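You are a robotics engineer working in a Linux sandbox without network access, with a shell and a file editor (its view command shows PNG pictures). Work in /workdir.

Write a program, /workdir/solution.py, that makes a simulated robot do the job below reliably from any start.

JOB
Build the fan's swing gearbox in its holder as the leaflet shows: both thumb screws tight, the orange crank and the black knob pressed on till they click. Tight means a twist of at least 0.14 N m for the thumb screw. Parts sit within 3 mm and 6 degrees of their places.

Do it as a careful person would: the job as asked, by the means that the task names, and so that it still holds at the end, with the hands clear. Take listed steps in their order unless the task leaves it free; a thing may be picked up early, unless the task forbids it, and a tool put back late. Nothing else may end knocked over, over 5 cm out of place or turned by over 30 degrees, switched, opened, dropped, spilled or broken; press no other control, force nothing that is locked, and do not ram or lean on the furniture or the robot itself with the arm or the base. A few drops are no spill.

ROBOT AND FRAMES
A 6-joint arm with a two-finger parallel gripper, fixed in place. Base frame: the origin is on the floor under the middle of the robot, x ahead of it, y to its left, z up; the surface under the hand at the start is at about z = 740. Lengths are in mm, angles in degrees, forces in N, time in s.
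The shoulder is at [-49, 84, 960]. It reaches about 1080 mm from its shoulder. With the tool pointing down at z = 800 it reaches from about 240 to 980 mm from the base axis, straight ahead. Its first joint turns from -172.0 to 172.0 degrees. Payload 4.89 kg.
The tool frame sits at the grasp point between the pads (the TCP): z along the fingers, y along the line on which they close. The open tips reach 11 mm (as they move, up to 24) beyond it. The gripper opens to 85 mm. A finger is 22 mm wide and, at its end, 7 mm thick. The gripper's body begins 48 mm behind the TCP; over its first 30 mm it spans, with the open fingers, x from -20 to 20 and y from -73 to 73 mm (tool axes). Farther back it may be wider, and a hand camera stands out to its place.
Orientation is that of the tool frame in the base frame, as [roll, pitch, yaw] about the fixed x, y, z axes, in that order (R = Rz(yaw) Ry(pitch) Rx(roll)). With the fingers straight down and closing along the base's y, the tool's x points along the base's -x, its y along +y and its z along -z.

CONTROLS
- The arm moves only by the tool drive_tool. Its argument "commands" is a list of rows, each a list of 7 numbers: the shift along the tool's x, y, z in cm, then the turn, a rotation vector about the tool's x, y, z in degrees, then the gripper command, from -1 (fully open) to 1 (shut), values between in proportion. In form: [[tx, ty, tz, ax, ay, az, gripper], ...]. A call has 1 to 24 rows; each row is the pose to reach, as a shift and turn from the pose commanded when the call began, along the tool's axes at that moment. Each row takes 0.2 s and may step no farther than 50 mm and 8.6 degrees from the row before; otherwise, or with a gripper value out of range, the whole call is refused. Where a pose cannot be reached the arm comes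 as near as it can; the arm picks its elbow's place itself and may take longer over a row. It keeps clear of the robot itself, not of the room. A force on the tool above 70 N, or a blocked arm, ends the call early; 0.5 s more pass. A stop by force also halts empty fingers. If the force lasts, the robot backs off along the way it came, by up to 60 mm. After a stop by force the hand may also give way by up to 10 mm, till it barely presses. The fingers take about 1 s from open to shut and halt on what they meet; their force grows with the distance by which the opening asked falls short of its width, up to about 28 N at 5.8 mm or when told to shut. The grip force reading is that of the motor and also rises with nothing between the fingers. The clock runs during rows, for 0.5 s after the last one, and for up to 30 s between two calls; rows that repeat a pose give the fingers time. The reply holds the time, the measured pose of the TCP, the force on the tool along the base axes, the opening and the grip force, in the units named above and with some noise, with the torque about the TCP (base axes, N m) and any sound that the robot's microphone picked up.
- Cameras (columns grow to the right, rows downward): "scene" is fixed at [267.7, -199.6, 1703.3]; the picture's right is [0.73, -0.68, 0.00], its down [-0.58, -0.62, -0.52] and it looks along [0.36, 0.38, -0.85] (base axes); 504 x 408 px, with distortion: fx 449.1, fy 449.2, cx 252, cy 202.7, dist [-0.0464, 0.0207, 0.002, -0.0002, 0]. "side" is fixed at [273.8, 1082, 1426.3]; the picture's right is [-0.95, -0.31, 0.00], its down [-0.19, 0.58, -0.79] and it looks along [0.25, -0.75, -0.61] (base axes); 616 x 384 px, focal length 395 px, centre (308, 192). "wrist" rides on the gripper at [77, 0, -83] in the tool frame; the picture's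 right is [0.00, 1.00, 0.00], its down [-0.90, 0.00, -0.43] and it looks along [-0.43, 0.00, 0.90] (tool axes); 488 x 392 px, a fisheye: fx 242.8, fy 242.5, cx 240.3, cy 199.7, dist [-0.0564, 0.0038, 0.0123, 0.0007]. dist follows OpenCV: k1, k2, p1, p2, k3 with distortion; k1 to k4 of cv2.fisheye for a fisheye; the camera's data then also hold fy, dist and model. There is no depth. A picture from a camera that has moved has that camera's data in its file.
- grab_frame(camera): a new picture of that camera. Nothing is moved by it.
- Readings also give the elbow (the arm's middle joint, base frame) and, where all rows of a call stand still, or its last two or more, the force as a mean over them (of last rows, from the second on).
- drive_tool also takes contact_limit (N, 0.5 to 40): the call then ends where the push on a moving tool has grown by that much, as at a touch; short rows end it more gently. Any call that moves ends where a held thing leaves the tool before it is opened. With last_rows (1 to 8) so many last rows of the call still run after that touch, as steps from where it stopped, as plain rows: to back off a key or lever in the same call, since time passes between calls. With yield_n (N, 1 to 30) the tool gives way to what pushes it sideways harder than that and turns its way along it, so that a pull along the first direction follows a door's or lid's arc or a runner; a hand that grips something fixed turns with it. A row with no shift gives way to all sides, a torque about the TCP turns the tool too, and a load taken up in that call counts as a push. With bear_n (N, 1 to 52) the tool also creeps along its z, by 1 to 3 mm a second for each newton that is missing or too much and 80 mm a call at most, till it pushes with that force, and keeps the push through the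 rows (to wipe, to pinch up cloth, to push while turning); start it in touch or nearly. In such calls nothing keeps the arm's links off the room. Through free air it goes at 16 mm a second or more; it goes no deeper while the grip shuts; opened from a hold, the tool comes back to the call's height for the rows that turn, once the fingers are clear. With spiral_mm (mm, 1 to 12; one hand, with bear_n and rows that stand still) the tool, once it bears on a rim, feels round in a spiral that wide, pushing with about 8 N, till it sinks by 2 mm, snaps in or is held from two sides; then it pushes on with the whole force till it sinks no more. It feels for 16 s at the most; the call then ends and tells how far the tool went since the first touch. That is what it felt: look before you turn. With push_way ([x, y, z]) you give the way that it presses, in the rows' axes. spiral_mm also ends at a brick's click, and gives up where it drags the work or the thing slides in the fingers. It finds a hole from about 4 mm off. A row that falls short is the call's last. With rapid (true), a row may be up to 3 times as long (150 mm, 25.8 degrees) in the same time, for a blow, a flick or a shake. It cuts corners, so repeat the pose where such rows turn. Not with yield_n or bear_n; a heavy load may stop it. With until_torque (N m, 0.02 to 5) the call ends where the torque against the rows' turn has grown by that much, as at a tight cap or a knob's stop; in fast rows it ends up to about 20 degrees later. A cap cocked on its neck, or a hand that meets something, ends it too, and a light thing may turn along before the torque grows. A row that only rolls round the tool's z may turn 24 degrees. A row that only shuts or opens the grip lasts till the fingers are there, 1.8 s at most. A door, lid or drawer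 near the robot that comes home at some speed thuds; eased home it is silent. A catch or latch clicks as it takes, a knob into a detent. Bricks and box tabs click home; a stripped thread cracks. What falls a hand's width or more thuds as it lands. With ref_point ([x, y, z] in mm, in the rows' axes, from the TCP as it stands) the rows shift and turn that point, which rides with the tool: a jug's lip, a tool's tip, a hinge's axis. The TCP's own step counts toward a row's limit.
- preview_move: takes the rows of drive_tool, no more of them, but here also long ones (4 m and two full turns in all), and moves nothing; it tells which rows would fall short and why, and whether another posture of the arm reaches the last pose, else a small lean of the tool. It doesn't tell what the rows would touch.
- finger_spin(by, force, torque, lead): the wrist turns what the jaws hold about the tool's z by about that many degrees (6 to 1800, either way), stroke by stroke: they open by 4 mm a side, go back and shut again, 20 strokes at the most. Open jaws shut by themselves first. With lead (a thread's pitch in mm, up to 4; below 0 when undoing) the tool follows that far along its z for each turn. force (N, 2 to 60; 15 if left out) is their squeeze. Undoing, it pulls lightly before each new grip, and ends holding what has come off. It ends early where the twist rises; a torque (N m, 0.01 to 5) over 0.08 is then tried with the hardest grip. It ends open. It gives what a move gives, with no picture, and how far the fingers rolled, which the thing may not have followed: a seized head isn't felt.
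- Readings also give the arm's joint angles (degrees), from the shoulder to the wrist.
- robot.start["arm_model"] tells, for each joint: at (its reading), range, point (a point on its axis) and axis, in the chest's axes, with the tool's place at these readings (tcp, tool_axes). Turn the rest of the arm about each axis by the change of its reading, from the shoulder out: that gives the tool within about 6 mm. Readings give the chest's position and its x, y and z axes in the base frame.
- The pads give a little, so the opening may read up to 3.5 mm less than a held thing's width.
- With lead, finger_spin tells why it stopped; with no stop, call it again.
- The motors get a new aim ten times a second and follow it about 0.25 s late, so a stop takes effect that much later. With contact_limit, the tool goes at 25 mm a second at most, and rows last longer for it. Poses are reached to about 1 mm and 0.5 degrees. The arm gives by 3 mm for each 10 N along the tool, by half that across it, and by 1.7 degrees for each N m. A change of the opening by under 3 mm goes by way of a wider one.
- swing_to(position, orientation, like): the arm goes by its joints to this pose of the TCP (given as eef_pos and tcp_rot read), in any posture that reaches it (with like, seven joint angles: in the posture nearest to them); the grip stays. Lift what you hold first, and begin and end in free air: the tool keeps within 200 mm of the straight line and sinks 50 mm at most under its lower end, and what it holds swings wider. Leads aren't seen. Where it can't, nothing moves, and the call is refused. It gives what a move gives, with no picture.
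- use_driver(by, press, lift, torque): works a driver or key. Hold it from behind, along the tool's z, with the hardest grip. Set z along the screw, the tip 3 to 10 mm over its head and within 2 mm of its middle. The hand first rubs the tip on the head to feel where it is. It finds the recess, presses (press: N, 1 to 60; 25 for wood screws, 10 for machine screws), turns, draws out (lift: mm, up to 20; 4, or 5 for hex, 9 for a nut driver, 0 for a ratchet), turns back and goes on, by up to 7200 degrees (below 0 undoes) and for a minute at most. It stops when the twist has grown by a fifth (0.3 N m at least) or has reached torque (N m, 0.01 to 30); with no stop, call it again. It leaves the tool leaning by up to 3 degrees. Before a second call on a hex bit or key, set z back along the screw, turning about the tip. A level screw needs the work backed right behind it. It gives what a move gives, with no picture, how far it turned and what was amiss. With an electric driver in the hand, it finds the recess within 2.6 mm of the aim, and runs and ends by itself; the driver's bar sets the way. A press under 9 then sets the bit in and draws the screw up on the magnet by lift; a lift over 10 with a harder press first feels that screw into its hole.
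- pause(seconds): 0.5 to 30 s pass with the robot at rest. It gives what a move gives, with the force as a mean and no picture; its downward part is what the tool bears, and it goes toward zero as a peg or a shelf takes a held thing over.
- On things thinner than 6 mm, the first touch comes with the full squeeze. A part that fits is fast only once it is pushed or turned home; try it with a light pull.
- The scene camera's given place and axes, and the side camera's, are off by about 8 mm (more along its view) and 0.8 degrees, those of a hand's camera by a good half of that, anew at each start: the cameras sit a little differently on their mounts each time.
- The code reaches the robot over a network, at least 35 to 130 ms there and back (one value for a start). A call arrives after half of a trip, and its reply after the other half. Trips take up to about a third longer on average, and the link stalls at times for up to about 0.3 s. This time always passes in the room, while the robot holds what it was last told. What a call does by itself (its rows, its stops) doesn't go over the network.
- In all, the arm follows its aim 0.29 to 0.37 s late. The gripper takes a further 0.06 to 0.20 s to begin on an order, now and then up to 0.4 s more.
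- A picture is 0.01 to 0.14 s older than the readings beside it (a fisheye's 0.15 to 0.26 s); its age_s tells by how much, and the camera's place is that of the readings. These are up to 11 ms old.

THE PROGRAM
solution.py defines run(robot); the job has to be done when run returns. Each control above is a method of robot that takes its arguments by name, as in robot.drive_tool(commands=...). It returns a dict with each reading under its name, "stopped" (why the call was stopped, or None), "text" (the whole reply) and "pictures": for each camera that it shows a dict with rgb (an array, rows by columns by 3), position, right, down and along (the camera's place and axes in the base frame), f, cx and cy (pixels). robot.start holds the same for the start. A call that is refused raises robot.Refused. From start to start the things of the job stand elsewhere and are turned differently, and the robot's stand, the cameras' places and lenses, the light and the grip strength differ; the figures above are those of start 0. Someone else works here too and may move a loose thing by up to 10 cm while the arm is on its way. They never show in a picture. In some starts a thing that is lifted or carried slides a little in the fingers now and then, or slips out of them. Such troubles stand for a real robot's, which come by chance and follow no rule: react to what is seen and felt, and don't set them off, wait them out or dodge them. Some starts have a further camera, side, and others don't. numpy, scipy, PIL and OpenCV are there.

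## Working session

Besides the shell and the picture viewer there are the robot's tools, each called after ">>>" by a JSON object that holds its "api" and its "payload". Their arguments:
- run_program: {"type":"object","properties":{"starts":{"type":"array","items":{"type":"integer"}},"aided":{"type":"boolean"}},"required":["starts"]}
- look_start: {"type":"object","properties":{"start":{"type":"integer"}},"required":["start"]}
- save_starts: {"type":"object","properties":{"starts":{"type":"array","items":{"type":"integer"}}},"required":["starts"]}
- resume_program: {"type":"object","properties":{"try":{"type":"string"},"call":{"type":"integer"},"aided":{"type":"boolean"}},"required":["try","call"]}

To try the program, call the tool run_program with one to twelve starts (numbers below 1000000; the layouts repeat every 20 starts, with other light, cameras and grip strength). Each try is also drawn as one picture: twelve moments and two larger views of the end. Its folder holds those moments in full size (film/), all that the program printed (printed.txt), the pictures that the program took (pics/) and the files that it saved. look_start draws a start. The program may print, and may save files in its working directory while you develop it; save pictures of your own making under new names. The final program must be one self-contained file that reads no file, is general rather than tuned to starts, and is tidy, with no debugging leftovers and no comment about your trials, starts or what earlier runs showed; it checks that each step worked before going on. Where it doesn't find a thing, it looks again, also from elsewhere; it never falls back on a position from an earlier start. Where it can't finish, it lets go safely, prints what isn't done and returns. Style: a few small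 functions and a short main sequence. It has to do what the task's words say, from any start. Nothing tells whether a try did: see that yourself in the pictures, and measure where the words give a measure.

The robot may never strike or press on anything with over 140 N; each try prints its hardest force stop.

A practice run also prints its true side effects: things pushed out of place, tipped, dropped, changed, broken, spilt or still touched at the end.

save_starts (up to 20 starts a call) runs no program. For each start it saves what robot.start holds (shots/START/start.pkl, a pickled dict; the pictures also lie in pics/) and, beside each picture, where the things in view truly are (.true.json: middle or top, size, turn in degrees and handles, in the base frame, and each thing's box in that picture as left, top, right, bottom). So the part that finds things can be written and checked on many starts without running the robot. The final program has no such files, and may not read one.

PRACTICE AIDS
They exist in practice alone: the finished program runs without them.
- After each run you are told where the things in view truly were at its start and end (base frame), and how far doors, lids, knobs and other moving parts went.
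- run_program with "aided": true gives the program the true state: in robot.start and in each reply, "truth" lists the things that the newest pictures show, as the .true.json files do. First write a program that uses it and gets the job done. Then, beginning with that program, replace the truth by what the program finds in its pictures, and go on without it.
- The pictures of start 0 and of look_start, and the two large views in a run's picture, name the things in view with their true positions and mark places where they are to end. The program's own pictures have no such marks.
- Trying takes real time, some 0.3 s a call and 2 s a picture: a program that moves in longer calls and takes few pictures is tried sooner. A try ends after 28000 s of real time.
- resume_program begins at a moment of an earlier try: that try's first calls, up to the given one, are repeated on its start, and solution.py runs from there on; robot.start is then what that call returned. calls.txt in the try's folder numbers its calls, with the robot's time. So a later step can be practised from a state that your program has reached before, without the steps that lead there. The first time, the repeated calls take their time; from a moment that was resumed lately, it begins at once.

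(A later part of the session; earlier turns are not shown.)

```bash
cd /workdir && cat src/e_*.py src/f_*.py
```

```text
# ---------------------------------------------------------------- what is where

class Thing:
    def __init__(self, kind, T):
        self.kind, self.pose, self.seat = kind, T, None

    @property
    def middle(self):
        return apply(self.pose, self.kind.solid.middle)


def likeliest(fits):
    return max(fits, key=lambda fit: fit[0], default=(0, None))


def tidy(kind, T):
    """The same placement, told as upright as can be; a lathed part's y is level."""
    T = max(T @ kind.twins, key=lambda T: round(T[2, 2], 3))
    return T @ yawed((0, 0, 0), bearing(-T[2])) if kind.lathed else T


def lowered(kind, T, level):
    return shifted(T, (level - apply(T, kind.solid.points)[:, 2].min()) * UP)


def at_rest(kind, T, level):
    """The nearest pose in which the part lies on a surface at that level."""
    T = tidy(kind, T)
    up, middle = max((T[:3, :3] @ rest[2, :3] for rest in kind.rests), key=lambda v: v[2]), apply(T, kind.solid.middle)
    return lowered(kind, pose(middle, unit(np.cross(up, UP)) * angle(up, UP)) @ pose(-middle) @ T, level)


def turned_by_mark(mark, T, sights, yaws, reach):
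    """T, turned by that yaw at which its mark shows best, as (the mark's likeness, pose)."""
    shifts, poses = grid(steps(reach, 2), steps(reach, 2), [0]), [T @ yawed((0, 0, 0), yaw) for yaw in yaws]
    return likeliest((best_places(mark, sights, [S], shifts, 1 + reach / 6)[0][0], S) for S in poses)


class Bench:
    """The table and the things on it, as far as the pictures have shown them."""

    def __init__(self):
        self.table, self.things = 740.0, []

    def add(self, kind, T):
        self.things.append(Thing(kind, T))
        return self.things[-1]

    def loose(self, kind):
        return [t for t in self.things if t.kind is kind and t.seat is None]

    def seated(self, kind):
        return [t for t in self.things if t.kind is kind and t.seat is not None]

    def room(self, centres, radii, skip=(), enough=25.0):
        """How far each ball is from the nearest thing, up to enough; the table doesn't count."""
        P, radii = centres.reshape(-1, 3), np.broadcast_to(radii, centres.shape[:-1]).ravel()
        room, (x, y, z) = np.full(len(P), enough), P.T.copy()
        for thing in self.things:
            outline = apply(thing.pose, thing.kind.solid.corners)
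            near = np.flatnonzero(z - radii < outline[:, 2].max() + enough)
            aside = np.hypot(x[near] - outline[:, 0].mean(), y[near] - outline[:, 1].mean()) - radii[near]
            near = near[aside < thing.kind.solid.radius + enough]
            if len(near) and thing not in skip:
                room[near] = np.minimum(room[near], thing.kind.solid.distance(apply(inv(thing.pose), P[near])) - radii[near])
        return room.reshape(centres.shape[:-1])

    def sights(self, views, centre, radius, skip=None, most=3):
        """The nearest views in which the hand doesn't hide the place."""
        def shows(view):
            return np.median(view.depth([], view.window([centre], 8))) > dist(centre, view.eye)

        near = itertools.islice(filter(shows, sorted(views, key=lambda v: dist(v.eye, centre))), most)
        return [Sight(view, centre, radius, [t for t in self.things if t is not skip]) for view in near]

    def spots(self, kind, views, rests):
        """Unexplained patches of the kind's colour, those of its size first: places, each with the slant to the eye."""
        known = [t for t in self.things if t.kind.colour == kind.colour or t.kind not in (HOLDER, CASE, COVER, *RESTS)]
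        areas = [cv2.contourArea(cv2.convexHull(np.float32(apply(rest, kind.solid.points)[:, :2]))) for rest in rests]
        found = []
        for view in views:
            patches = ndimage.label(view.patches(kind.colour) & (ndimage.minimum_filter(view.depth(known), 5) > 5e3))[0]
            for label in 1 + np.flatnonzero(np.bincount(patches.ravel())[1:] > 15):
                ways = view.lens.rays[patches == label] @ view.camera[:3, :3].T
                slant = ways.mean(0) / min(ways[:, 2].mean(), -0.1)
                place = view.eye + slant * (self.table + 10 - view.eye[2])
                far = dist(place, view.eye)
                misfit = abs(np.log(len(ways) * (far / view.lens.focal[0]) ** 2 / np.array(areas))).min()
                if misfit < 1.3 and np.hypot(*slant[:2]) < 1.6:
                    found.append((misfit + np.log(far), place, slant))
        spots = []
        for _, place, slant in sorted(found, key=lambda f: f[0]):
            if all(dist(place, p) > 0.3 * kind.solid.radius + 5 + 10 * np.hypot(*slant[:2]) for p, _ in spots):
                spots.append((place, slant))
        return spots

    def match(self, kind, views, place, slant, rests):
        """The best way for the kind to lie at a spot, as (likeness, pose)."""
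        radius = kind.solid.radius
        grain, sights = max(1.5, radius / 14), self.sights(views, place, 1.5 * radius + 25)
        aside, rough = steps(0.4 * radius + 2, grain), []
        shifts = grid(aside, aside, np.arange(0, 21 if kind in PARTS else 1, max(3, 2 * grain))) @ [[1, 0, 0], [0, 1, 0], slant]
        for rest in rests if sights else []:
            T = lowered(kind, rest @ pose(-kind.solid.middle), self.table)
            spot = (place + slant * (apply(T, kind.solid.middle) - place)[2]) * [1, 1, 0]
            yaws = [0] if kind.lathed and abs(rest[2, 2]) > 0.99 else np.arange(0, 360, 100 * grain / radius)
            rough.append(best_places(kind, sights, [yawed(spot, yaw) @ T for yaw in yaws], shifts, grain))
        starts = sum((found[:3] for found in rough[:1]), []) + sorted((found[0] for found in rough[1:]), key=lambda f: -f[0])[:5]
        return likeliest(self.fit(kind, T, sights, 1.5 * grain) for likeness, T in starts if likeness > FAINT)

    def oddness(self, kind, T, on_table):
        """What speaks against a pose: the part would hang in the air, or stick in something."""
        points = apply(T, kind.solid.points)
        room, sunk = self.room(points, 0, self.loose(kind)).min(), self.table - points[:, 2].min()
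        return np.interp(sunk, [1, 4], [0, 0.3]) + np.interp(-room, [1.2, 2.5], [0, 0.14]) + 0.11 * (room > 3 and not on_table)

    def fit(self, kind, T, sights, reach):
        """Fit a pose closely: flat on the table, in its wooden rest, level on something, or leaning. Gives (likeness, pose)."""
        def attempt(start, lift, lean, odd):
            likeness, S = refine(kind, start, sights, [4, 4, lift, lean, lean, 15], reach=reach * (1 + lift / 2))
            return likeness - odd - (self.oddness(kind, S, start is flat) if kind in PARTS else 0), S

        flat = at_rest(kind, T, self.table)
        fits, height = [attempt(flat, FIXED, FIXED, 0)], (apply(T, kind.solid.middle) - apply(flat, kind.solid.middle))[2]
        if abs(height - PERCHES.get(kind, np.inf)) < 5 and angle(flat[2, :3], kind.rests[0][2, :3]) < 1:
            fits.append(attempt(shifted(flat, PERCHES[kind] * UP), FIXED, FIXED, -0.1))
        if kind in PARTS:
            fits += [attempt(shifted(flat, height * UP), 2, FIXED, 0.025), attempt(T, 2, 4, 0.05)]
        likeness, T = likeliest(fits)
        if kind is CRANK and T[2, 2] > 0.5:
            pin, T = turned_by_mark(PIN, T, sights, range(0, 360, 2), 0)
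            likeness += 0.4 * (pin - FAINT)
        return likeness, T

    def discover(self, kind, views, rests, least=LIKELY):
        """Add the likeliest thing of the kind that the views show and that is not yet known."""
        best = 0, None
        for place, slant in self.spots(kind, views, rests):
            if best[0] < SURE:
                best = likeliest([best, self.match(kind, views, place, slant, rests)])
        return self.add(kind, best[1]) if best[0] > least else None

    def follow(self, thing, views, reach):
        """Measure a loose thing anew, within reach of where it was. Gives its likeness."""
        kind, middle = thing.kind, thing.middle
        sights = self.sights(views, middle, kind.solid.radius + reach + 8, thing)
        if not sights:
            return 0
        turns = [0] if kind.lathed else [0, -8, 8, 180, 172, 188][:6 // len(kind.twins)]
        poses = [pose(middle, turn * thing.pose[:3, 2]) @ pose(-middle) @ thing.pose for turn in turns]
        rough = best_places(kind, sights, poses, grid(steps(reach, 1), steps(reach, 1), steps(2 * len(sights) - 2, 2)), 1.5)
        likeness, T = likeliest(self.fit(kind, T, sights, 1.5) for _, T in rough[:3])
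        if likeness > FAINT:
            thing.pose = T
        return likeness

    def discover_leaflet(self, holder, views):
        """The leaflet stands behind the holder, where its footprint hides the table from every view."""
        xs, ys = steps(800, 4), steps(600, 4)
        ground = apply(holder, grid(xs, ys, [PLATE.lo[2]]))
        bare = np.max([view.shows_table(ground) for view in views], 0).reshape(len(xs), len(ys))
        half = LEAFLET.solid.hi[0]
        outside, inside = [np.vstack([grid(steps(half, 20), [-rim], [0]), grid([-half - rim, half + rim], [15, 35, 55], [0])])
                           for rim in (6, -6)]
        places, found = grid(steps(400, 4), 280 + steps(180, 4), [0]), []
        for yaw in steps(20, 1):
            cells = [(places[:, None] + apply(yawed((800, 600, 0), yaw), rim)).T[:2] / 4 for rim in (outside, inside)]
            contrast = np.subtract(*[ndimage.map_coordinates(bare, c, order=1).mean(0) for c in cells])
            found.append((contrast.max(), holder @ yawed(places[contrast.argmax()], yaw)))
        contrast, T = likeliest(found)
        return self.add(LEAFLET, T @ pose(PLATE.lo[2] * UP, (-LEAFLET_LEAN, 0, 0))) if contrast > FAINT else None


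# ---------------------------------------------------------------- the hand among the things

class Hand(Arm):
    """The arm with its camera, what it knows of the bench, and the part that it holds."""

    def __init__(self, robot):
        super().__init__(robot)
        self.bench, self.lens = Bench(), Lens(robot.start["pictures"]["wrist"], self.tool)
        self.held = self.grip = self.width = self.as_taken = self.holder = None
        self.failed_grasps = []

    def call(self, name, **arguments):
        stopped = super().call(name, **arguments)
        if self.held:
            self.held.pose = self.tool @ self.grip
            if self.gap < self.width - 4.5 or "left the tool" in (stopped or ""):
                self.held, self.aim = None, self.tool
                self.fingers(self.width + 10)
                raise Trouble("it slipped out of the fingers")
        return stopped

    def look(self):
        return View(self.lens, self.robot.grab_frame(camera="wrist")["pictures"]["wrist"], self.tool[:3, 3], self.gap)

    def room(self, poses, balls, skip, enough):
        """At each tool pose: the room toward the things, the room over the table, and the reach to spare."""
        spare, _, wrist = self.postures(poses)
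        centres = np.hstack([balls[:, :3] @ poses[:, :3, :3].transpose(0, 2, 1) + poses[:, None, :3, 3], wrist[..., :3]])
        radii = np.r_[balls[:, 3], wrist[0, :, 3]]
        return self.bench.room(centres, radii, [skip], enough).min(1), (centres[..., 2] - radii).min(1) - self.bench.table, spare

    def raised(self, poses):
        """The poses, each lifted till the hand and what it holds are well clear of everything."""
        gaps = np.linspace(self.gap, self.opening, 1 if self.held else 2 + int(abs(self.gap - self.opening) / 30))
        poses, balls = np.array(poses), np.vstack([hand_balls(round(gap)) for gap in gaps])
        if self.held:
            balls = np.vstack([balls, np.pad(apply(self.grip, self.held.kind.solid.points[::5]), [(0, 0), (0, 1)])])
        low = np.arange(len(poses))
        while len(low):
            room, height, _ = self.room(poses[low], balls, self.held, 17.0)
            lack = np.maximum(16 - room, 34 - height)
            low = low[lack > 0]
            poses[low, 2, 3] += lack[lack > 0] + 2
        return poses

    def route(self, stops, step):
        """Rows that lead up, over everything on the way through the stops, and down to the last; None if out of reach."""
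        fine = [T for a, b in zip([self.aim] + stops, stops) for T in self.line(a, b, step / 3, 2.5)]
        path = self.raised([self.aim] + fine)
        z, row = ndimage.maximum_filter1d(path[:, 2, 3], 5), np.arange(len(path))
        z = np.minimum(np.maximum.accumulate(z), np.maximum.accumulate(z[::-1])[::-1])
        path[:, 2, 3] = (z - 7 * abs(row - row[:, None])).max(1)
        if self.postures(path)[0].min() > -6:
            rows = self.line(self.aim, path[0], step / 2) + [path[1], *path[3:-2:3], *path[max(len(path) - 3, 1):]]
            return rows + self.line(path[-1], stops[-1], 18) + [stops[-1]] * 2

    def travel(self, goal):
        step, outward = 27 if self.held else 42, bearing(goal[:3, 3] - self.base)
        detour = hand_down(apply(yawed(self.base * [1, 1, 0], outward), (550, 0, self.bench.table + 60)), outward)
        rows = self.route([goal], step) or self.route([detour, goal], step)
        if not rows or not self.drive(rows):
            raise Trouble("the way is not free")

    def feasible(self, T):
        return self.raised([self.within_reach(self.raised([T])[0])])[0]

    def look_from(self, T):
        self.travel(self.feasible(T))
        return self.look()

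    def look_at(self, place, heading=None, asides=(0,)):
        """Looks from straight above, or from so far to the camera's side, with the hand turned as there is room."""
        def over(heading):
            return [hand_down(place, heading) @ pose((-self.lens.mount[0, 3], aside, -45)) for aside in asides]

        if heading is None:
            outward = bearing(place - self.base)
            heading = outward + min(steps(135, 45), key=lambda turn: abs(turn) / 6 + max(
                dist(T, self.feasible(T)) for T in over(outward + turn)))
        return [self.look_from(T) for T in over(heading)]

    def let_go(self, opening=0):
        self.held = None
        self.fingers(self.opening or max(opening, self.gap + 6))
        self.move(backed(self.aim, 20), 8)


# ---------------------------------------------------------------- choosing a grasp

@functools.lru_cache(None)
def holds(kind):
    """Ways to hold a part: (cost, the tool's pose in the part's frame, width). A firm, centred hold costs little."""
    found = []
    for (frame, width, patch), flip, pitch in itertools.product(kind.pinches, (0, 180)[:2 - kind.lathed], range(0, 360, 15)):
        axes = pose(turn=(0, 0, flip)) @ pose(turn=(0, pitch, 0))
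        P, weight = apply(inv(axes), patch), apply(inv(frame @ axes), kind.solid.middle)
        for x in P[:, 0].mean() + steps(np.ptp(P[:, 0]) / 2 + 8, 4):
            strip = P[abs(P[:, 0] - x) < 10.5]
            for depth in (2.5, 3.5, 4.5, 5.5, 7, 9, 12, 16, 22):
                tip = strip[:, 2].min() - 0.25 + depth
                touched, G = strip[strip[:, 2] < tip], frame @ axes @ pose((x, 0, tip - tip_depth(width)))
                spread, centre = np.linalg.norm(touched.std(0)), touched[:, 0].mean()
                if spread > 0.7 and tip < strip[:, 2].max() + 5:
                    levers = 0.12 * abs(centre - x) + 0.1 * abs(centre - weight[0]) + 0.03 * abs(weight[1])
                    found.append((3 / spread + 4 / depth + levers, G, width))
    return found


def alike(kind, T, step=15):
    """All the poses that place a part just as T does."""
    return [T @ twin @ yawed((0, 0, 0), spin) for twin in kind.twins for spin in range(0, 360 if kind.lathed else 1, step)]


def free_spot(hand, thing):
    """A place on the table with room round it, in easy reach and not far from the thing."""
    spots = apply(hand.holder, grid(steps(400, 20), np.arange(-280, 40, 20), [PLATE.lo[2]]))
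    room = np.minimum(hand.bench.room(spots, 0, [thing], 120.0), thing.kind.solid.radius + 50)
    awkward = np.maximum(abs(np.linalg.norm((spots - hand.base)[:, :2], axis=1) - 600) - 100, 0)
    return spots[np.argmax(room - 0.3 * awkward - 0.05 * np.linalg.norm(spots - thing.middle, axis=1))]


def destinations(hand, thing, target):
    """Where a part may be let go: poses, costs, heights over the resting place, and whether that is the target.

    Failing the target, it is set down on the table, turned as nearly as can be the way that it has to go in.
    """
    kind, spot, found = thing.kind, free_spot(hand, thing), []
    places = [] if target is None else [(T, 0, True) for T in alike(kind, target)]
    for rest in kind.rests:
        T = at_rest(kind, rest @ pose(-kind.solid.middle), 0)
        cost = 10 + min(angle((rest @ twin)[2, :3], kind.seats[0][2, :3]) for twin in kind.twins) / 6
        places += [(yawed(spot, yaw) @ S, cost, False) for S in alike(kind, T)[::12 if kind.lathed else 1] for yaw in range(0, 360, 30)]
    for (T, cost, final), drop in itertools.product(places, (0, 1, 2.5, 5, 8, 11, 14, 18, 24, 32)):
        if drop <= (kind.entry - 2.5 if final else 14):
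            found.append((shifted(T, drop * UP), cost + (drop > 0) * 2 + drop * (0.15 if final else 0.5), drop, final))
    return [np.array(column) for column in zip(*found)]


def lean_cost(z_parts):
    """The cost of a tool that leans, from the upward parts of its z axes."""
    lean = np.degrees(np.arccos(np.clip(-z_parts, -1, 1)))
    return np.where(lean < 72, lean / 20 + (lean / 35) ** 2, np.inf)


def room_on_part(kind, hold, balls, shifts):
    """The room between a part and the hand round it, for each of some shifts of the tool along its own axes."""
    return (kind.solid.distance(apply(hold, balls[:, :3] + shifts[:, None])) - balls[:, 3]).min(1)


def cheapest(hand, thing, places, hold, costs, gaps, bound):
    """The place of the part that costs least with this hold, once the hand's way to it is counted: (cost, index)."""
    tools = places @ hold
    spare, spin, _ = hand.postures(tools)
    costs = np.where(spare > 0, costs + lean_cost(tools[:, 2, 2]) + (spin / 200) ** 2, np.inf)
    for failed in hand.failed_grasps:
        costs += 6 * np.exp(-(((tools - failed) * [2, 2, 2, 0.1]) ** 2).sum((1, 2)))
    balls, order, best = np.vstack([hand_balls(gaps[0])[::2], hand_balls(gaps[1])]), np.argsort(costs), (bound, None)
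    for some in np.array_split(order, 1 + len(order) // 40):
        total = costs[some]
        for way in (0, 5, 11, 19, 30, 60):
            some, total = some[total < best[0]], total[total < best[0]]
            if len(some):
                poses = backed(tools[some], way)
                room, height, spare = hand.room(poses, balls, thing, 12.0)
                own = room_on_part(thing.kind, hold, hand_balls(gaps[1]), (inv(tools[some]) @ poses)[:, :3, 3])
                free = (room > 0.5) & (height > 0.7) & (spare > 0) & ((own > 0) | (way == 0))
                total = np.maximum(total, costs[some] + np.where(free, 3 / np.maximum(room, 0.5) - 0.25, np.inf))
        if len(some) and total.min() < best[0]:
            best = total.min(), some[total.argmin()]
    return best


def choose_grasp(hand, thing, target):
    """How to take a part so that it can be put down as wanted: its pose, the tool's pose in that frame, and the width."""
    kind, best, choice = thing.kind, 60.0, None
    lies, (ends, end_costs, _, _) = np.array(alike(kind, tidy(kind, thing.pose))), destinations(hand, thing, target)
    ranked = [(cost + lean_cost(lies[:, 2] @ G[:, 2]).min() + (lean_cost(ends[:, 2] @ G[:, 2]) + end_costs).min(), cost, G, width)
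              for cost, G, width in holds(kind) if (lies[:, 2] @ G[:, 2]).min() < -0.3]
    for least, cost, G, width in sorted(ranked, key=lambda r: r[0]):
        if least + 0.3 > best:
            break
        if room_on_part(kind, G, hand_balls(width + 6), np.zeros((1, 3))) < 0.9:
            continue
        taking, lie = cheapest(hand, thing, lies, G, cost, (width, width + 10), best)
        if lie is not None:
            total, end = cheapest(hand, thing, ends, G, taking + end_costs, (width, width + 6), best)
            if end is not None:
                best, choice = total, (lies[lie], G, width)
    if choice is None:
        raise Trouble("the fingers can't get at it")
    return choice
```

```bash
cd /workdir && cat src/g_*.py; cat rep.sh rep2.sh seg.sh
```

```text
# ---------------------------------------------------------------- looking round

# Places to look from, in the holder's frame.
AROUND = [(x, -90, 160) for x in (-330, -110, 110, 300)] + [(x, 130, 160) for x in (300, 110, -110, -330)]
CLOSE_BY = [(-50, 20, 100), (50, 20, 100), (50, 140, 100), (-50, 140, 100)]
FAR_OUT = [(-470, 150, 190), (-470, -80, 190)] + [(x, -280, 190) for x in (-360, -120, 120, 360)] + [(470, -80, 190), (470, 150, 190)]


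def look_from_high(hand, place, heading, lean=0.0):
    """A look from a height at which the hand clears everything on the table."""
    hand.move(hand.within_reach(hand_down((*place[:2], hand.bench.table + 300), heading, lean)), rest=2)
    return hand.look()


def find_holder(hand):
    """Sweep round the robot till the holder is seen. Gives its rough pose."""
    bench, first = hand.bench, bearing(hand.tool[:3, 3] - hand.base)
    look_from_high(hand, hand.tool[:3, 3], first)
    for heading in first + np.array([0, 30, -30, 60, -60, 90, -90]):
        view = look_from_high(hand, apply(yawed(hand.base, heading), (560, 0, 0)), heading)
        rough = Bench().discover(HOLDER, [view], HOLDER.rests)
        if rough:
            view = look_from_high(hand, rough.middle, heading)
            holder = Bench().discover(HOLDER, [view], HOLDER.rests)
            if holder and dist(holder.middle, rough.middle) < 30:
                return turned_by_mark(LABEL, holder.pose, bench.sights([view], holder.middle, 120), (0, 180), 6)[1]
    raise Trouble("the holder is not to be seen")


def survey_views(hand, places):
    return [hand.look_from(hand_down(place, bearing(hand.holder[:3, 1]))) for place in apply(hand.holder, places)]


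def note_fixtures(hand, views):
    bench = hand.bench
    bench.things, bench.table = [Thing(HOLDER, hand.holder), Thing(LABEL, hand.holder)], hand.holder[2, 3] + PLATE.lo[2]
    bench.discover_leaflet(hand.holder, views)


def survey(hand):
    """Find the holder, calibrate the camera on it, and note where everything lies."""
    bench, hand.holder = hand.bench, find_holder(hand)
    outward, ahead = bearing(hand.holder[:3, 3] - hand.base), bearing(hand.holder[:3, 1])
    high = [look_from_high(hand, apply(hand.holder, (x, 60, 0)), ahead, 15) for x in (150, -150)]
    note_fixtures(hand, high)
    wide = survey_views(hand, AROUND)
    close = [hand.look_from(hand_down(hand.holder[:3, 3], outward + turn, lean) @ pose((-40, 0, -height)))
             for turn, lean, height in ((0, 0, 150), (-130, 0, 90), (-80, 25, 85), (0, 25, 85), (80, 25, 85), (120, 0, 90))]
    hand.holder = calibrate(hand.lens, high + wide, close, hand.holder)
    note_fixtures(hand, wide)
    for kind in RESTS + sorted(PARTS, key=lambda k: -np.prod(k.solid.hi - k.solid.lo)):
        for _ in kind.seats or [None]:
            bench.discover(kind, wide, kind.rests[:1])
    for kind in PARTS:
        for _ in kind.seats[len(bench.loose(kind)):]:
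            bench.discover(kind, wide, kind.rests)
    return True


def seek(hand, kind):
    """Look all over the table for a part."""
    for places in (AROUND, CLOSE_BY, FAR_OUT):
        views = survey_views(hand, places)
        thing = hand.bench.discover(kind, views, kind.rests) or hand.bench.discover(kind, views, kind.leanings)
        if thing:
            return thing
    raise Trouble("it is not to be found")


def locate(hand, kind, thing=None):
    """Measure a loose part from close above, and seek it if it is not where it was. Gives it with the views."""
    bench = hand.bench
    for _ in range(5):
        thing = thing or next(iter(bench.loose(kind)), None) or seek(hand, kind)
        place = thing.middle
        views = hand.look_at(place, asides=(-40, 40))
        likeness = bench.follow(thing, views, 5)
        bench.things.remove(thing)
        better = bench.discover(kind, views, kind.rests if likeness > LIKELY else kind.leanings, max(likeness + 0.05, LIKELY))
        thing = better or (bench.add(kind, thing.pose) if likeness > LIKELY else None)
        if thing and dist(thing.middle, place) < 25:
            return thing, views
    raise Trouble("it can't be made out")


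def measure_works(hand, views):
    """Measure the case, which has play in the holder and takes the seated parts along."""
    bench = hand.bench
    for case in bench.seated(CASE):
        others = [t for t in bench.things if t not in (case, hand.held)]
        sights = [Sight(view, case.middle, CASE.solid.radius + 8, others + [Thing(hand.held.kind, view.tool @ hand.grip)])
                  for view in views]
        case.pose = refine(CASE, case.pose, sights, [1, 1, FIXED, FIXED, FIXED, 1])[1]
        for thing in others:
            if thing.seat is not None:
                thing.pose = case.pose @ thing.seat


def measure_grip(hand, view):
    """Measure how the part sits between the pads."""
    thing, T = hand.held, view.tool @ hand.grip
    sights = [Sight(view, thing.middle, thing.kind.solid.radius + 15, [])]
    hand.grip = inv(view.tool) @ refine(thing.kind, T, sights, [0.3, 0.1, 0.01, 0.05, 0.1, 0.5], view.tool, reach=1)[1]


def measure_slide(hand, views):
    """Compare the held part with its picture as it was taken, and note it if it has slid between the pads."""
    solid, first = hand.held.kind.solid, hand.as_taken
    sight = Sight(first, apply(first.tool @ hand.grip, solid.middle), solid.radius + 15, [])
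    P, uv, normals, far = sight.edges(solid, first.tool @ hand.grip)
    shown, pads = sight.depth[sight.index(uv)] > far, np.array([0, 0, tip_depth(hand.width) - 4])
    grips = [hand.grip] + [pose(pads - way * first.tool[2, :3], (0, swing, 0)) @ pose(-pads) @ hand.grip
                           for way, swing in grid(np.arange(0, 12.1, 0.5), steps(18, 3))]
    pixels = first.project(np.array([apply(first.tool @ grip, P[shown]) for grip in grips]))
    then, *now = [view.slopes_across(pixels, normals[shown]) for view in [first] + views]
    likeness = (np.mean(now, 0) * then[0]).sum((1, 2)) / (then[0] ** 2).sum()
    if likeness.max() > max(LIKELY, likeness[0] + 0.25):
        hand.grip = grips[likeness.argmax()]


# ---------------------------------------------------------------- moving a part

PECKS = [np.zeros(3)] + [apply(yawed((0, 0, 0), 137.5 * n), (0.7 * n ** 0.5, 0, 0)) for n in range(1, 12)]


def target_of(hand, seat):
    if seat is not None:
        return next((case.pose for case in hand.bench.seated(CASE)), hand.holder) @ seat


def approach(hand, thing, views, seat):
    """Hover over a part and take a last look at it. Gives the grasp with which it can go to its seat, and the width."""
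    for _ in range(3):
        thing.pose, hold, width = choose_grasp(hand, thing, target_of(hand, seat))
        hand.opening, before = min(width + 10, 85), Thing(thing.kind, thing.pose)
        hand.travel(hand.raised([backed(thing.pose @ hold, 30)])[0])
        views = views[-2:] + [hand.look()]
        if hand.bench.follow(thing, views, 3) < FAINT or seen_in_place(hand, thing, views[-1]) < 2 * GONE:
            break
        thing.pose = min(alike(thing.kind, thing.pose, 1), key=lambda T: dist(T[:3, :3], before.pose[:3, :3]))
        if dist(thing.middle, before.middle) < 3 and dist(turn_of(thing.pose @ inv(before.pose)), 0) < 8:
            return thing.pose @ hold, width
    raise Trouble("it is not where it was seen")


def take(hand, thing, views, seat):
    grasp, width = approach(hand, thing, views, seat)
    hand.move(backed(grasp, 30), 12)
    if hand.move(grasp, 5, 1, contact_limit=4) or dist(hand.tool[:3, 3], grasp[:3, 3]) < 1.5:
        hand.fingers(0)
    if not -4 < hand.gap - width < 2.5:
        hand.failed_grasps.append(grasp)
        hand.let_go(width + 10)
        raise Trouble("the fingers didn't close on it")
    grip = inv(hand.tool) @ thing.pose
    grip[1, 3] = (inv(grasp) @ thing.pose)[1, 3]
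    hand.held, hand.grip, hand.width, hand.as_taken = thing, grip, width, hand.look()


def choose_end(hand, seat):
    """Where to let the held part go: its pose there, its height over its rest, and whether that is the seat."""
    ends, costs, drops, final = destinations(hand, hand.held, target_of(hand, seat))
    tools = ends @ inv(hand.grip)
    costs = costs + 0.3 * np.linalg.norm((tools - hand.aim)[:, :3, :3], axis=(1, 2))
    end = cheapest(hand, hand.held, ends, inv(hand.grip), costs, (hand.width, hand.width + 6), np.inf)[1]
    if end is None:
        raise Trouble("there is no way to put it down")
    return shifted(ends[end], -drops[end] * UP), drops[end], final[end]


def wriggle(hand):
    """Twist the held part to and fro under a light push, so that a chamfer can lead it in."""
    kind, middle = hand.held.kind, hand.held.middle
    twist = 8 if kind.lathed and kind is not WORM else 1.5
    hand.drive([yawed(middle - min(n / 2, 2) * UP, twist * np.sin(n * np.pi / 4)) @ pose(-middle) @ hand.aim
                for n in range(1, 13)], contact_limit=12)


def lower(hand, end, drop):
    """Lower the held part into its seat by feel, trying round about wherever it is held up."""
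    def sink():
        hand.rise(goal[2, 3] + (drop or -4) - hand.aim[2, 3], 1.5, contact_limit=3)
        return hand.tool[2, 3] - goal[2, 3]

    goal, centre, tries = end @ inv(hand.grip), np.zeros(3), 0
    height = lowest = hand.held.kind.entry
    hand.move(shifted(goal, (hand.aim[2, 3] - goal[2, 3]) * UP), 8)
    while tries < len(PECKS):
        aside, down = centre + PECKS[tries], drop + min(1.5 + 0.5 * tries, 3.3)
        hand.move(shifted(goal, aside + (height + 3) * UP), 5, 1, contact_limit=5)
        height = sink()
        if height > down:
            wriggle(hand)
            height = sink()
        if height <= down or "snap" in hand.heard:
            return height > drop - 3.3
        if height < lowest - 2:
            centre, lowest, tries = aside, height, 0
        tries += 1
        hand.rise(3.5)
    return False


def press_till_click(hand):
    """Push the held part on, harder step by step. True if it has clicked."""
    for _ in range(4):
        if "snap" not in hand.heard:
            hand.rise(-1.5, 0.5)
    return "snap" in hand.heard


def set_down(hand):
    thing, (end, drop, _) = hand.held, choose_end(hand, None)
    goal = shifted(end, (drop or -2) * UP) @ inv(hand.grip)
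    hand.travel(hand.raised([goal])[0])
    hand.move(goal, 3, contact_limit=2.5)
    hand.let_go()
    thing.pose = end


def put(hand, seat):
    """Put the held part into its seat. False if it can't get there as it is held."""
    thing, (end, drop, final) = hand.held, choose_end(hand, seat)
    if not final:
        return False
    over = shifted(end, thing.kind.entry * UP)
    views = hand.look_at(over[:3, 3], bearing(-(over @ inv(hand.grip))[:3, 0]))
    hand.travel(hand.raised([over @ inv(hand.grip)])[0])
    views.append(hand.look())
    measure_slide(hand, views)
    measure_grip(hand, views[-1])
    measure_works(hand, views)
    end, drop, final = choose_end(hand, seat)
    hand.heard = ""
    if not final or not lower(hand, end, drop):
        raise Trouble("it doesn't go in")
    if thing.kind in (KNOB, CRANK) and not press_till_click(hand):
        print(f"The {thing.kind.name} is pressed down in its place, but no click was heard.")
    hand.let_go()
    thing.pose, thing.seat = end, seat
    return True


def seen_in_place(hand, thing, view, lift=0):
    """The likeness of a thing where it is thought to be, or so much higher."""
    sights = [Sight(view, thing.middle, thing.kind.solid.radius + 18, [t for t in hand.bench.things if t is not thing])]
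    return refine(thing.kind, shifted(thing.pose, lift * UP), sights, [0.4, 0.4, 0.05, 0.5, 0.5, 0.5], reach=1.5)[0]


def is_seated(hand, thing):
    """Look whether a part is there in its seat and right down; in doubt, look again from above."""
    def shown(view):
        down, *higher = [seen_in_place(hand, thing, view, lift) for lift in (0, 4.5, 7, 10)]
        return down > max(least, max(higher) - 0.2)

    least = GONE if thing.kind.colour == CASE.colour or thing.kind is SADDLE else FAINT  # these hardly stand out from the case
    return shown(hand.look_from(hand.aim)) or all(map(shown, hand.look_at(thing.middle, asides=(-45, 45))))


def in_the_way(hand, kind, seat):
    """A loose part that lies where this one has to go."""
    points = np.vstack([apply(shifted(target_of(hand, seat), lift * UP), kind.solid.points) for lift in (0, 10, 20)])
    return next((t for other in PARTS for t in hand.bench.loose(other)
                 if other is not kind and other.solid.distance(apply(inv(t.pose), points)).min() < 4), None)


def install(hand, kind, seat):
    """Try once to bring a part to its seat, or else to clear the seat. True if the part sits there."""
    if hand.held:
        set_down(hand)
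    blocker = in_the_way(hand, kind, seat)
    thing, views = locate(hand, blocker.kind if blocker else kind, blocker)
    take(hand, thing, views, None if blocker else seat)
    if not blocker and put(hand, seat) and not is_seated(hand, thing):
        thing.seat = None
        raise Trouble("it doesn't sit in its place")
    return thing.seat is not None


# ---------------------------------------------------------------- the screws

LEAD, THREAD = 0.7, 4.5  # how far a thumb screw sinks in one turn, and in all
TWIST = 0.2  # N m; the job asks for 0.14 at least


def run_down(hand, screw):
    """Turn a thumb screw in long strokes till it bears."""
    def rolled(spin, sunk):
        return shifted(level, -sunk * UP) @ yawed((0, 0, 0), spin)

    level = hand_down(apply(screw.pose, (0, 0, 19.5 + tip_depth(21.5))), bearing(screw.middle - hand.base))
    level, sunk = level @ yawed((0, 0, 0), -hand.postures([level])[1][0]), 0.0
    hand.opening = 30
    hand.travel(hand.raised([rolled(-150, 0)])[0])
    if not hand.move(rolled(-150, 0), 5, contact_limit=4):
        raise Trouble("the fingers met something")
    for _ in range(12):
        hand.fingers(17.5)
        free = hand.drive([rolled(spin, sunk + (spin + 150) / 360 * LEAD) for spin in range(-135, 151, 15)], until_torque=0.08)
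        sunk = min(sunk + 300 / 360 * LEAD, THREAD - 0.3)
        hand.fingers(30)
        back = np.linspace(hand.postures([hand.aim])[1][0], -150 if free else 0, 15)
        hand.drive([hand.aim @ yawed((0, 0, 0), spin - back[0]) for spin in back[1:]] + [rolled(back[-1], sunk)])
        if not free:
            break


def tighten(hand, screw, seat):
    """True once the full twist has come up twice running and the head is seen down in its seat."""
    run_down(hand, screw)
    tight = []
    while len(tight) < 8 and tight[-2:] != [True, True]:
        tight.append("rose to the torque" in (hand.call("finger_spin", by=200, force=60, torque=TWIST, lead=LEAD) or ""))
    hand.aim, screw.seat, screw.pose = hand.tool, seat, target_of(hand, seat)
    return all(tight[-2:]) and is_seated(hand, screw)


# ---------------------------------------------------------------- the job

def persist(task, tries, step, *arguments):
    """Repeat a step till it has worked."""
    for _ in range(tries):
        try:
            if step(*arguments):
                return
        except Trouble as trouble:
            print(f"Trying to {task}: {trouble}.")
    raise Trouble(f"could not {task}")


def assemble(hand):
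    for kind in PARTS:
        for seat in kind.seats:
            persist(f"fit the {kind.name}", 12, install, hand, kind, seat)
        for screw in hand.bench.seated(kind) if kind is SCREW else []:
            persist("tighten a thumb screw", 2, tighten, hand, screw, shifted(screw.seat, -THREAD * UP))


def withdraw(hand):
    if hand.held:
        set_down(hand)
    hand.travel(hand.feasible(shifted(hand.aim, 100 * UP)))
    return True


def run(robot):
    hand = Hand(robot)
    try:
        persist("find the holder and the parts", 2, survey, hand)
        assemble(hand)
    except Trouble as trouble:
        missing = [kind.name for kind in PARTS if len(hand.bench.seated(kind)) < len(kind.seats)]
        print(f"Not done: {trouble}. Parts still to be fitted: {', '.join(missing) or 'none'}.")
    try:
        persist("take the hand away", 3, withdraw, hand)
    except Trouble as trouble:
        print(f"Not done: {trouble}.")
# rep.sh RUN : a short line a start
for d in runs/$1_start*; do echo "$d $(grep -m1 survey $d/log.txt | sed -E 's/.*(cpu.*)/\1/')"; awk '/==/{if(n) printf "%s:%s t%d %s| ", n, l, c, s; n=substr($NF,1,4); c=0; l=""; s=""} /> drive_ at/{c++} / follow /{l=l" "$5} /SLID/{s=s"SLID"} END{printf "%s:%s t%d %s\n", n,l,c,s}' $d/log.txt | sed 's/ 0\./ ./g'; grep -E "measure_grip" $d/log.txt | grep -vE "tilt (0|1|2)/(0|1|2|3|179|180|178) |tilt (88|89|90|91|92)/" | cut -c1-140; done
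# rep2.sh RUN : per part, what happened
for d in runs/$1_start*; do echo "$d $(tail -1 $d/log.txt)"; awk '/==/{m=substr($NF,1,4); if(m!=n) printf "\n  %s:", m; else printf " |"; n=m; c=0} /DROPPED/{printf " D%s",$NF} / take v/{match($0,/lean [0-9]+/); l=substr($0,RSTART+5,RLENGTH-5); match($0,/tilt [0-9]+\/[0-9]+/); printf " T%s@%s", substr($0,RSTART+5,RLENGTH-5),l} /> drive_ at/{c++} / set_down v/{printf " sd"} /TROUBLE/&&!/slipped/{s=$0; sub(/.*TROUBLE /,"",s); sub(/ gap.*/,"",s); printf " <%s>",s} /SLID/{printf " SLID"} /is_seated/{printf " %s(t%d)",$5,c} END{print ""}' $d/log.txt | tr -d '\n' | sed 's/True/ok/g'; echo; done
# seg.sh RUN from to : the log between two patterns, condensed
sed -n "/$2/,/$3/p" runs/$1/log.txt | grep -vE "seen_in|NONE" | sed -E 's/ +/ /g; s/> drive_ at//; s/F \[.*\] gap [0-9.]+//; s/row [0-9]+: touch//; s/^\[([0-9]+) [0-9]+s\]/\1/' | awk '/^[0-9]+  \[/{c++; if(c%3&&c>2) next} !/^[0-9]+  \[/{c=0} {print}' | cut -c1-150
```

```bash
cd /workdir && sh rep2.sh 024; cat dev_log.py dev_drop.py
```

```text
runs/024_start63 [619 1364s] cpu 331.334640771
  case: T0/0@0 D24 | T0/0@0 ok(t1)  bush: T0/0@0 ok(t1) | T0/0@0 D40 | T0/0@0 ok(t1)  sadd: T0/0@0 ok(t1) | T0/0@0 ok(t1)  spin: T0/0@0 D35 | T0/0@0 ok(t1)  gear: T0/0@0 ok(t1)  slee: T0/0@0 D93 | T90/90@60 ok(t2)  whee: T0/0@0 ok(t1)  shaf: T90/15@15 ok(t1)  coll: T0/0@0 ok(t2)  cove: T0/0@0 D36 | T5/5@5 ok(t1)  scre: T0/0@0 ok(t3) | T0/0@0 D24 | T0/0@0 ok(t1) ok(t1) ok(t1)  knob: T0/0@0 D24 | T180/180@30 | sd T90/90@45 ok(t1)  cran: T0/0@0 ok(t1)
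runs/024_start65 [585 1299s] cpu 244.640562495
  case: T0/0@0 ok(t1)  bush: T0/0@0 ok(t1) | T0/0@0 ok(t1)  sadd: T0/0@0 ok(t1) | T0/0@0 ok(t1)  spin: T0/0@0 ok(t1)  gear: T0/0@0 D59 | <take the fingers didn't close on it> | <take the fingers didn't close on it> | T113/112@8 | sd T33/33@33 ok(t2)  slee: T0/0@0 ok(t2)  whee: <take the fingers didn't close on it> | T0/0@0 ok(t1)  shaf: T90/15@15 ok(t1)  coll: T0/0@0 ok(t2)  cove: T0/0@0 ok(t1)  scre: T0/2@0 D54 | T180/180@60 | sd T180/90@60 | sd T90/90@45 ok(t2) | T90/90@45 ok(t1) ok(t1) ok(t1)  knob: T0/0@0 ok(t1)  cran: T0/0@0 ok(t1)
runs/024_start67 [551 1249s] cpu 250.032408854
  case: T0/0@0 ok(t3)  bush: T0/0@0 ok(t1) | T0/1@0 ok(t3)  sadd: T0/0@0 ok(t1) | T0/0@15 ok(t1)  spin: T0/0@0 ok(t1)  gear: T0/0@0 D24 | T0/0@0 ok(t1)  slee: T0/0@0 ok(t2)  whee: <take the fingers didn't close on it> | T0/0@0 ok(t1)  shaf: T90/15@0 D82 | T90/15@0 ok(t1)  coll: T0/0@0 ok(t2)  cove: T0/0@0 D35 | T5/5@5 ok(t1)  scre: T0/0@0 ok(t1) | T0/0@0 D36 | T0/0@0 ok(t1) ok(t1) ok(t1)  knob: T0/0@0 ok(t1)  cran: T0/0@0 ok(t1)
runs/024_start68 [755 1712s] cpu 408.638352395
  case: T0/0@0 ok(t3)  bush: T0/1@0 ok(t3) | T0/0@0 ok(t1)  sadd: T0/0@0 D37 | T0/0@0 ok(t1) | T0/0@0 | T91/90@46 ok(t9)  spin: T0/0@0 ok(t1)  gear: T0/0@0 D36 | <locate it can't be made out> | T33/33@33 ok(t1)  slee: <take the fingers didn't close on it> | T0/0@0 D88 | T0/0@0 ok(t2)  whee: T0/0@0 ok(t1)  shaf: T90/15@0 D69 | T87/135@3 ok(t1)  coll: T0/0@0 ok(t2)  cove: T6/6@6 ok(t1)  scre: T0/0@0 D25 | T0/0@0 SLID ok(t3) | T0/0@0 ok(t1) ok(t1) ok(t1)  knob: T0/0@0 D42 | T0/0@0 ok(t1)  cran: T0/0@0 D37 | T0/0@0 ok(t1)
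runs/024_start69 [674 1544s] cpu 372.461602461
  case: T0/0@15 | T0/0@0 ok(t3)  bush: T0/1@0 D24 | T0/1@0 ok(t3) | T0/0@0 D40 | T0/0@0 ok(t3)  sadd: T0/0@0 ok(t1) | T0/0@45 ok(t1)  spin: T0/1@0 ok(t1)  gear: T0/0@0 D36 | T33/32@18 ok(t1)  slee: T0/0@0 D89 | T0/0@0 ok(t2)  whee: T0/0@0 D37 | T0/0@0 ok(t1)  shaf: T90/15@30 ok(t1)  coll: T0/0@0 ok(t2)  cove: T0/0@0 D23 | T0/0@0 ok(t1)  scre: T180/180@60 | sd T0/1@0 ok(t2) | T90/90@45 D58 | T180/180@60 | sd T90/90@45 ok(t2) ok(t2) ok(t2)  knob: T0/0@0 ok(t1)  cran: T0/0@0 D36 | T0/0@0 ok(t1)
runs/024_start70 [646 1467s] cpu 357.843339801
  case: T0/0@0 D36 | T0/0@0 ok(t1)  bush: T0/0@0 ok(t1) | T0/0@0 ok(t1)  sadd: T0/0@0 D24 | T0/0@0 ok(t1) | T0/0@0 D36 | T0/0@0 ok(t1)  spin: T0/0@0 ok(t1)  gear: T0/0@0 ok(t1)  slee: T0/0@0 D36 | T0/0@0 ok(t2)  whee: T0/0@0 D37 | T0/0@0 ok(t1)  shaf: T90/15@15 D37 | T90/116@15 ok(t1)  coll: T0/0@0 D96 | T0/180@0 ok(t2)  cove: T6/6@6 ok(t1)  scre: T0/1@0 D24 | T0/0@0 ok(t3) | T180/180@60 | sd T90/90@45 ok(t1) ok(t1) ok(t1)  knob: T0/0@0 ok(t1)  cran: T0/0@0 D36 | T0/0@0 ok(t1)
runs/024_start71 [588 1315s] cpu 269.538787688
  case: T0/0@0 | sd T0/0@30 ok(t4)  bush: T0/1@0 ok(t1) | T0/0@0 ok(t1)  sadd: T0/0@0 ok(t1) | T0/0@0 ok(t1)  spin: T0/0@0 ok(t1)  gear: T0/0@0 ok(t1)  slee: T0/0@0 D25 | T0/0@0 ok(t2)  whee: T0/0@0 ok(t1)  shaf: T90/15@0 D81 | T90/165@0 ok(t4)  coll: T0/0@0 D96 | T90/90@60 ok(t1)  cove: T0/0@0 ok(t1)  scre: T0/0@0 ok(t3) | T0/1@0 D35 | T180/180@60 | sd T90/90@45 ok(t2) ok(t2) ok(t2)  knob: T0/0@0 ok(t1)  cran: T0/0@0 D36 | T0/0@0 ok(t1)
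runs/024_start82 [667 1471s] cpu 315.685784245
  case: T0/0@0 D35 | T0/0@0 ok(t1)  bush: T0/0@0 ok(t1) | T0/1@0 D37 | T0/0@0 ok(t1)  sadd: T0/0@0 D36 | T0/0@0 ok(t3) | T180/180@45 | sd T90/90@45 D37 | T89/90@44 ok(t1)  spin: T0/0@0 ok(t1)  gear: T0/0@0 ok(t1)  slee: T0/0@0 | T0/0@0 ok(t2)  whee: T0/0@0 ok(t1)  shaf: T90/15@0 ok(t1)  coll: T0/0@0 ok(t2)  cove: T13/13@13 ok(t1)  scre: T0/1@0 D35 | T0/1@0 ok(t1) | T180/180@60 | sd T90/90@45 | T180/180@60 | sd T90/90@45 | T90/90@45 ok(t3) ok(t3) ok(t3)  knob: T0/0@0 ok(t3)  cran: T0/0@0 ok(t1)


# ================= development wrapper
import pickle, time, traceback
_LOG=[]; _V=[]; _S={'truth':[], 'ctx':[]}
np.set_printoptions(precision=2,suppress=True,linewidth=200)
def _log(*a):
    h=_S.get('hand'); _LOG.append(f"[{_S.get('n',0)} {h.reading['time_s'] if h else 0:.0f}s] "+' '*len(_S['ctx'])+' '.join(str(x) for x in a))
def _state(h): return dict(things=[(t.kind.name,t.pose.copy(),t.seat) for t in h.bench.things],held=h.bench.things.index(h.held) if h.held else None,grip=h.grip,width=h.width,table=h.bench.table,holder=h.holder,mount=h.lens.mount,aim=h.aim)
def _err(t):
    c=[u for u in _S['truth'] if u['name']==t.kind.name]
    if not c: return ''
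    u=min(c,key=lambda u:dist(u['centre'],t.middle)); return f"err {(t.middle-u['centre']).round(1)} tilt {angle(tidy(t.kind,t.pose)[:3,2],UP):.0f}/{u['tilt']}"+('' if t.kind.lathed else f" yaw {bearing(t.pose[:3,0]):.0f}/{u['yaw']:.0f}")
class _Robot:
    def __init__(s,r): s.r=r; s.start=r.start; s.Refused=r.Refused
    def __getattr__(s,n):
        def f(**k):
            r=getattr(s.r,n)(**k); _S['n']=_S.get('n',0)+1; h=_S['hand']
            if r.get('truth'): _S['truth']=r['truth']
            if h.opening==0 and 'finger_gap' in r: _S['gap']=r['finger_gap']
            if n=='grab_frame':
                pic=dict(r['pictures']['wrist']); pic['png']=cv2.imencode('.png',pic.pop('rgb'))[1]
                _V.append(dict(tag=tuple(_S['ctx']),n=_S['n'],pic=pic,reading={k:v for k,v in h.reading.items() if k not in('pictures','truth')},truth=r.get('truth',[]),state=_state(h)))
            elif r['stopped'] or r.get('heard') or 'lower' in _S['ctx'][-1:] and k.get('contact_limit')!=5 and 'contact_limit' in k or n!='drive_tool':
                t=h.held; p=''
                if t:
                    T=pose(r['eef_pos'],Rotation.from_euler('xyz',r['tcp_rot'],degrees=True).as_rotvec(degrees=True))@h.grip
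                    p=f"at {apply(inv(target_of(h,np.eye(4))),T[:3,3]).round(2)} "+_err(Thing(t.kind,T))
                _log('  >',n[:6],p,'F',r['ft_force'],'gap',r['finger_gap'],r.get('heard',''),r.get('fingers rolled',''),(r['stopped'] or '').replace('stopped in ','').replace('the force on the tool changed by as much as was asked','touch').split('; the comm')[0][:90])
            return r
        return f
def _wrap(name,after=None,owner=None):
    f=getattr(owner,name) if owner else globals()[name]
    def g(*a,**k):
        _S['ctx'].append(name if name!='install' else a[1].name); t=time.process_time()
        if name=='install': _log('==',a[1].name)
        try: r=f(*a,**k)
        except Trouble as e:
            if not hasattr(e,'told'): e.told=1; _log('TROUBLE',name,e,'gap',_S.get('gap'))
            raise
        finally: _S['ctx'].pop()
        if after: _log(name,f'v{len(_V)-1}',after(r,*a,**k),f'cpu {time.process_time()-t:.0f}' if time.process_time()-t>4 else '')
        return r
    if owner: setattr(owner,name,g)
    else: globals()[name]=g
_init=Hand.__init__
def _i(s,r): _S['hand']=s; _init(s,r)
Hand.__init__=_i
_wrap('install'); _wrap('survey',lambda r,h:f"{h.holder[:3,3]} {bearing(h.holder[:3,0]):.2f}"); _wrap('locate'); _wrap('put'); _wrap('tighten',lambda r,h,s,_:f'{r} '+_err(s)); _wrap('set_down',lambda r,h:'')
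_wrap('take',lambda r,h,t,*a:f"w {h.width} gap {h.gap} gf {h.reading['grip_force']} lean {angle(h.tool[:3,2],-UP):.0f} tip {apply(inv(h.grip),(0,0,tip_depth(h.width))).round(1)} "+_err(t))
_ms=measure_slide
def measure_slide(h,v):
    g=h.grip; _ms(h,v)
    if g is not h.grip: _log('SLID',(apply(h.grip,h.held.kind.solid.middle)-apply(g,h.held.kind.solid.middle)).round(1),turn_of(h.grip@inv(g)).round(0)); print('slid',h.held.kind.name)
_wrap('seen_in_place',lambda r,h,t,v,l=0:f'{r:.2f} lift {l}')
_wrap('lower',lambda r,h,e,d:f"{r} drop {d}")
_wrap('is_seated',lambda r,h,t:f"{r} "+_err(t))
_wrap('choose_end',lambda r,h,s:f"drop {r[1]} final {r[2]} head {bearing(-(inv(h.holder)@r[0]@inv(h.grip))[:3,0]):.0f} lean {angle((r[0]@inv(h.grip))[:3,2],-UP):.0f}")
_wrap('measure_grip',lambda r,h,v:f"{r} mid {apply(h.grip,h.held.kind.solid.middle)} "+_err(Thing(h.held.kind,h.tool@h.grip)))
_wrap('follow',lambda r,b,t,*a:f"{r:.2f} "+_err(t),Bench)
_wrap('discover',lambda r,b,k,*a:f"{k.name} "+(_err(r) if r else 'NONE'),Bench)
_run=run
def run(robot):
    try: _run(_Robot(robot))
    except Exception: _log(traceback.format_exc()); print(traceback.format_exc()[-600:])
    finally:
        _log('cpu',time.process_time()); open('log.txt','w').write('\n'.join(_LOG)+'\n'); pickle.dump(dict(views=_V,state=_state(_S['hand']),truth=_S['truth']),open('data.pkl','wb'))

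# fault injection: open the fingers in mid carry
_rng=np.random.default_rng()
_P=0.4; _LATE=0.6
def print(*a): _log('PRINT',*a); (a[0].startswith('Not done') or 'Trace' in a[0] or 'File' in a[0]) and __import__('builtins').print(*a)
_drive=Hand.drive; _done=set()
def _d(s,path,**o):
    if s.held and _S['ctx'][-1:]==['put'] and len(path)>8 and not o:
        key=(s.held.kind.name,len(s.bench.seated(s.held.kind)))
        if key not in _done:
            _done.add(key)
            if _rng.random()<_P:
                k=int(_rng.integers(2,len(path))) if _rng.random()<_LATE else int(_rng.integers(2,7))
                _drive(s,path[:k]); t=s.held; s.held=None; s.fingers(s.width+8); s.drive([s.aim]*4)
                _log('DROPPED',t.kind.name,apply(inv(s.holder),t.middle).round(0),'from',round(apply(t.pose,t.kind.solid.points)[:,2].min()-s.bench.table))
                s.drive(path[k:k+3]); t.pose=s.tool@s.grip
                raise Trouble('it slipped out of the fingers')
    return _drive(s,path,**o)
Hand.drive=_d
_seek=seek
def seek(h,k):
    _S['seeks']=_S.get('seeks',0)+1
    if _S['seeks']>2: raise RuntimeError('lost '+k.name)
    r=_seek(h,k); _S['seeks']=0; return r
```

```bash
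cd /workdir && sh seg.sh 024_start65 "== worm wheel" "== worm shaft" | head -50; echo; sh seg.sh 024_start67 "== worm wheel" "== worm shaft" | head -50; echo;  sh seg.sh 024_start68 "== gear sleeve" "== worm wheel" | head -50
```

```text
266 == worm wheel
270 follow v92 0.76 err [-0.3 0. 0.8] tilt 0/0 
272 follow v93 0.76 err [-0.3 -0.1 0.8] tilt 0/0 
277 TROUBLE take the fingers didn't close on it gap 0.1
277 PRINT Trying to fit the worm wheel: the fingers didn't close on it.
277 == worm wheel
281 follow v95 0.02 err [44.7 46.9 0.8] tilt 0/0 
281 discover v95 worm wheel err [-0.5 -0.9 0.8] tilt 0/0 cpu 6
285 follow v97 0.80 err [ 0.1 -0.4 0.8] tilt 0/0 
287 follow v98 0.76 err [ 0.2 -0.3 0.8] tilt 0/0 
291 take v99 w 29 gap 29.2 gf 36.3 lean 0 tip [-0.2 -0. 5. ] err [ 0.2 0.7 -0.2] tilt 0/0 
291 choose_end v99 drop 18.0 final True head 135 lean 0 
295 measure_grip v101 None mid [ 0.29 0.03 21.55] err [-0.3 -0.5 0.2] tilt 0/0 
295 choose_end v101 drop 18.0 final True head 135 lean 0 
298  [-10.79 -0.16 47. ] err [-0.5 -0.1 -0.2] tilt 0/0  
298 lower v101 True drop 18.0 
302 is_seated v102 True err [0.1 0.5 0.8] tilt 0/0 
302 == worm shaft

231 == worm wheel
235 follow v82 0.71 err [0. 0.5 0.2] tilt 0/0 
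237 follow v83 0.63 err [0.1 0.3 0.2] tilt 0/0 
242 TROUBLE take the fingers didn't close on it gap 0.0
242 PRINT Trying to fit the worm wheel: the fingers didn't close on it.
242 == worm wheel
246 follow v85 0.02 err [-8.9 67.3 0.2] tilt 0/0 
246 discover v85 worm wheel err [-0.6 0.3 0.2] tilt 0/0 cpu 7
250 follow v87 0.58 err [-0.5 0.1 0.2] tilt 0/0 
252 follow v88 0.63 err [-0.4 0.3 0.2] tilt 0/0 
256 take v89 w 29 gap 29.2 gf 21.7 lean 0 tip [0.6 0. 5.8] err [ 0.6 0.3 -0.8] tilt 0/0 
256 choose_end v89 drop 18.0 final True head 165 lean 0 
260 measure_grip v91 None mid [-0.75 0.05 20.77] err [-0.6 0.2 -0.6] tilt 0/0 
260 choose_end v91 drop 18.0 final True head 165 lean 0 
263  [-10.48 0.31 48.4 ] err [ 0.4 -0.3 -0.4] tilt 0/0  
263 lower v91 True drop 18.0 
267 is_seated v92 True err [-0.9 -0.7 0.2] tilt 0/0 
267 == worm shaft

374 == gear sleeve
378 follow v143 0.87 err [0.6 0.2 0.4] tilt 0/0 
380 follow v144 0.90 err [0.6 0.2 0.4] tilt 0/0 
385 TROUBLE take the fingers didn't close on it gap 0.0
385 PRINT Trying to fit the gear sleeve: the fingers didn't close on it.
385 == gear sleeve
389 follow v146 0.02 err [ 54.6 -65.8 0.4] tilt 0/0 
389 discover v146 gear sleeve err [0.1 0.1 0.4] tilt 0/0 
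393 follow v148 0.87 err [ 0.3 -0.1 0.4] tilt 0/0 
395 follow v149 0.89 err [ 0.2 -0.1 0.4] tilt 0/0 
399 take v150 w 11.8 gap 11.8 gf 32.5 lean 0 tip [-0.1 0. 3.2] err [ 0.2 -0.1 -0.6] tilt 0/0 
399 choose_end v150 drop 0.0 final True head 30 lean 0 
402 DROPPED gear sleeve [72. 32. 86.] from 88
403 TROUBLE put it slipped out of the fingers gap 11.8
403 PRINT Trying to fit the gear sleeve: it slipped out of the fingers.
403 == gear sleeve
407 follow v152 0.04 err [ 8.9 -2.2 78.7] tilt 0/0 
407 discover v152 gear sleeve err [ 0.1 -0.4 1.7] tilt 0/0 
411 follow v154 0.79 err [ 0.1 -0.2 0.5] tilt 0/0 
413 follow v155 0.81 err [ 0.1 -0.2 0.5] tilt 0/0 
417 take v156 w 11.8 gap 12.1 gf 32.6 lean 0 tip [-0.5 -0. 6.8] err [ 0.1 -0.2 -0.5] tilt 0/0 
417 choose_end v156 drop 0.0 final True head 135 lean 0 
421 measure_grip v158 None mid [-0.48 0.01 23.22] err [-0.5 -0.4 -0.1] tilt 0/0 
421 choose_end v158 drop 0.0 final True head 135 lean 0 
424  [15.74 0.89 28.65] err [-0.3 0.2 0.1] tilt 0/0  
425  [16.16 0.47 21.85] err [-0.3 -0.4 -0.7] tilt 0/0  
425 lower v158 True drop 0.0 
429 is_seated v159 True err [-0.5 -0.9 0.4] tilt 0/0 
429 == worm wheel
```

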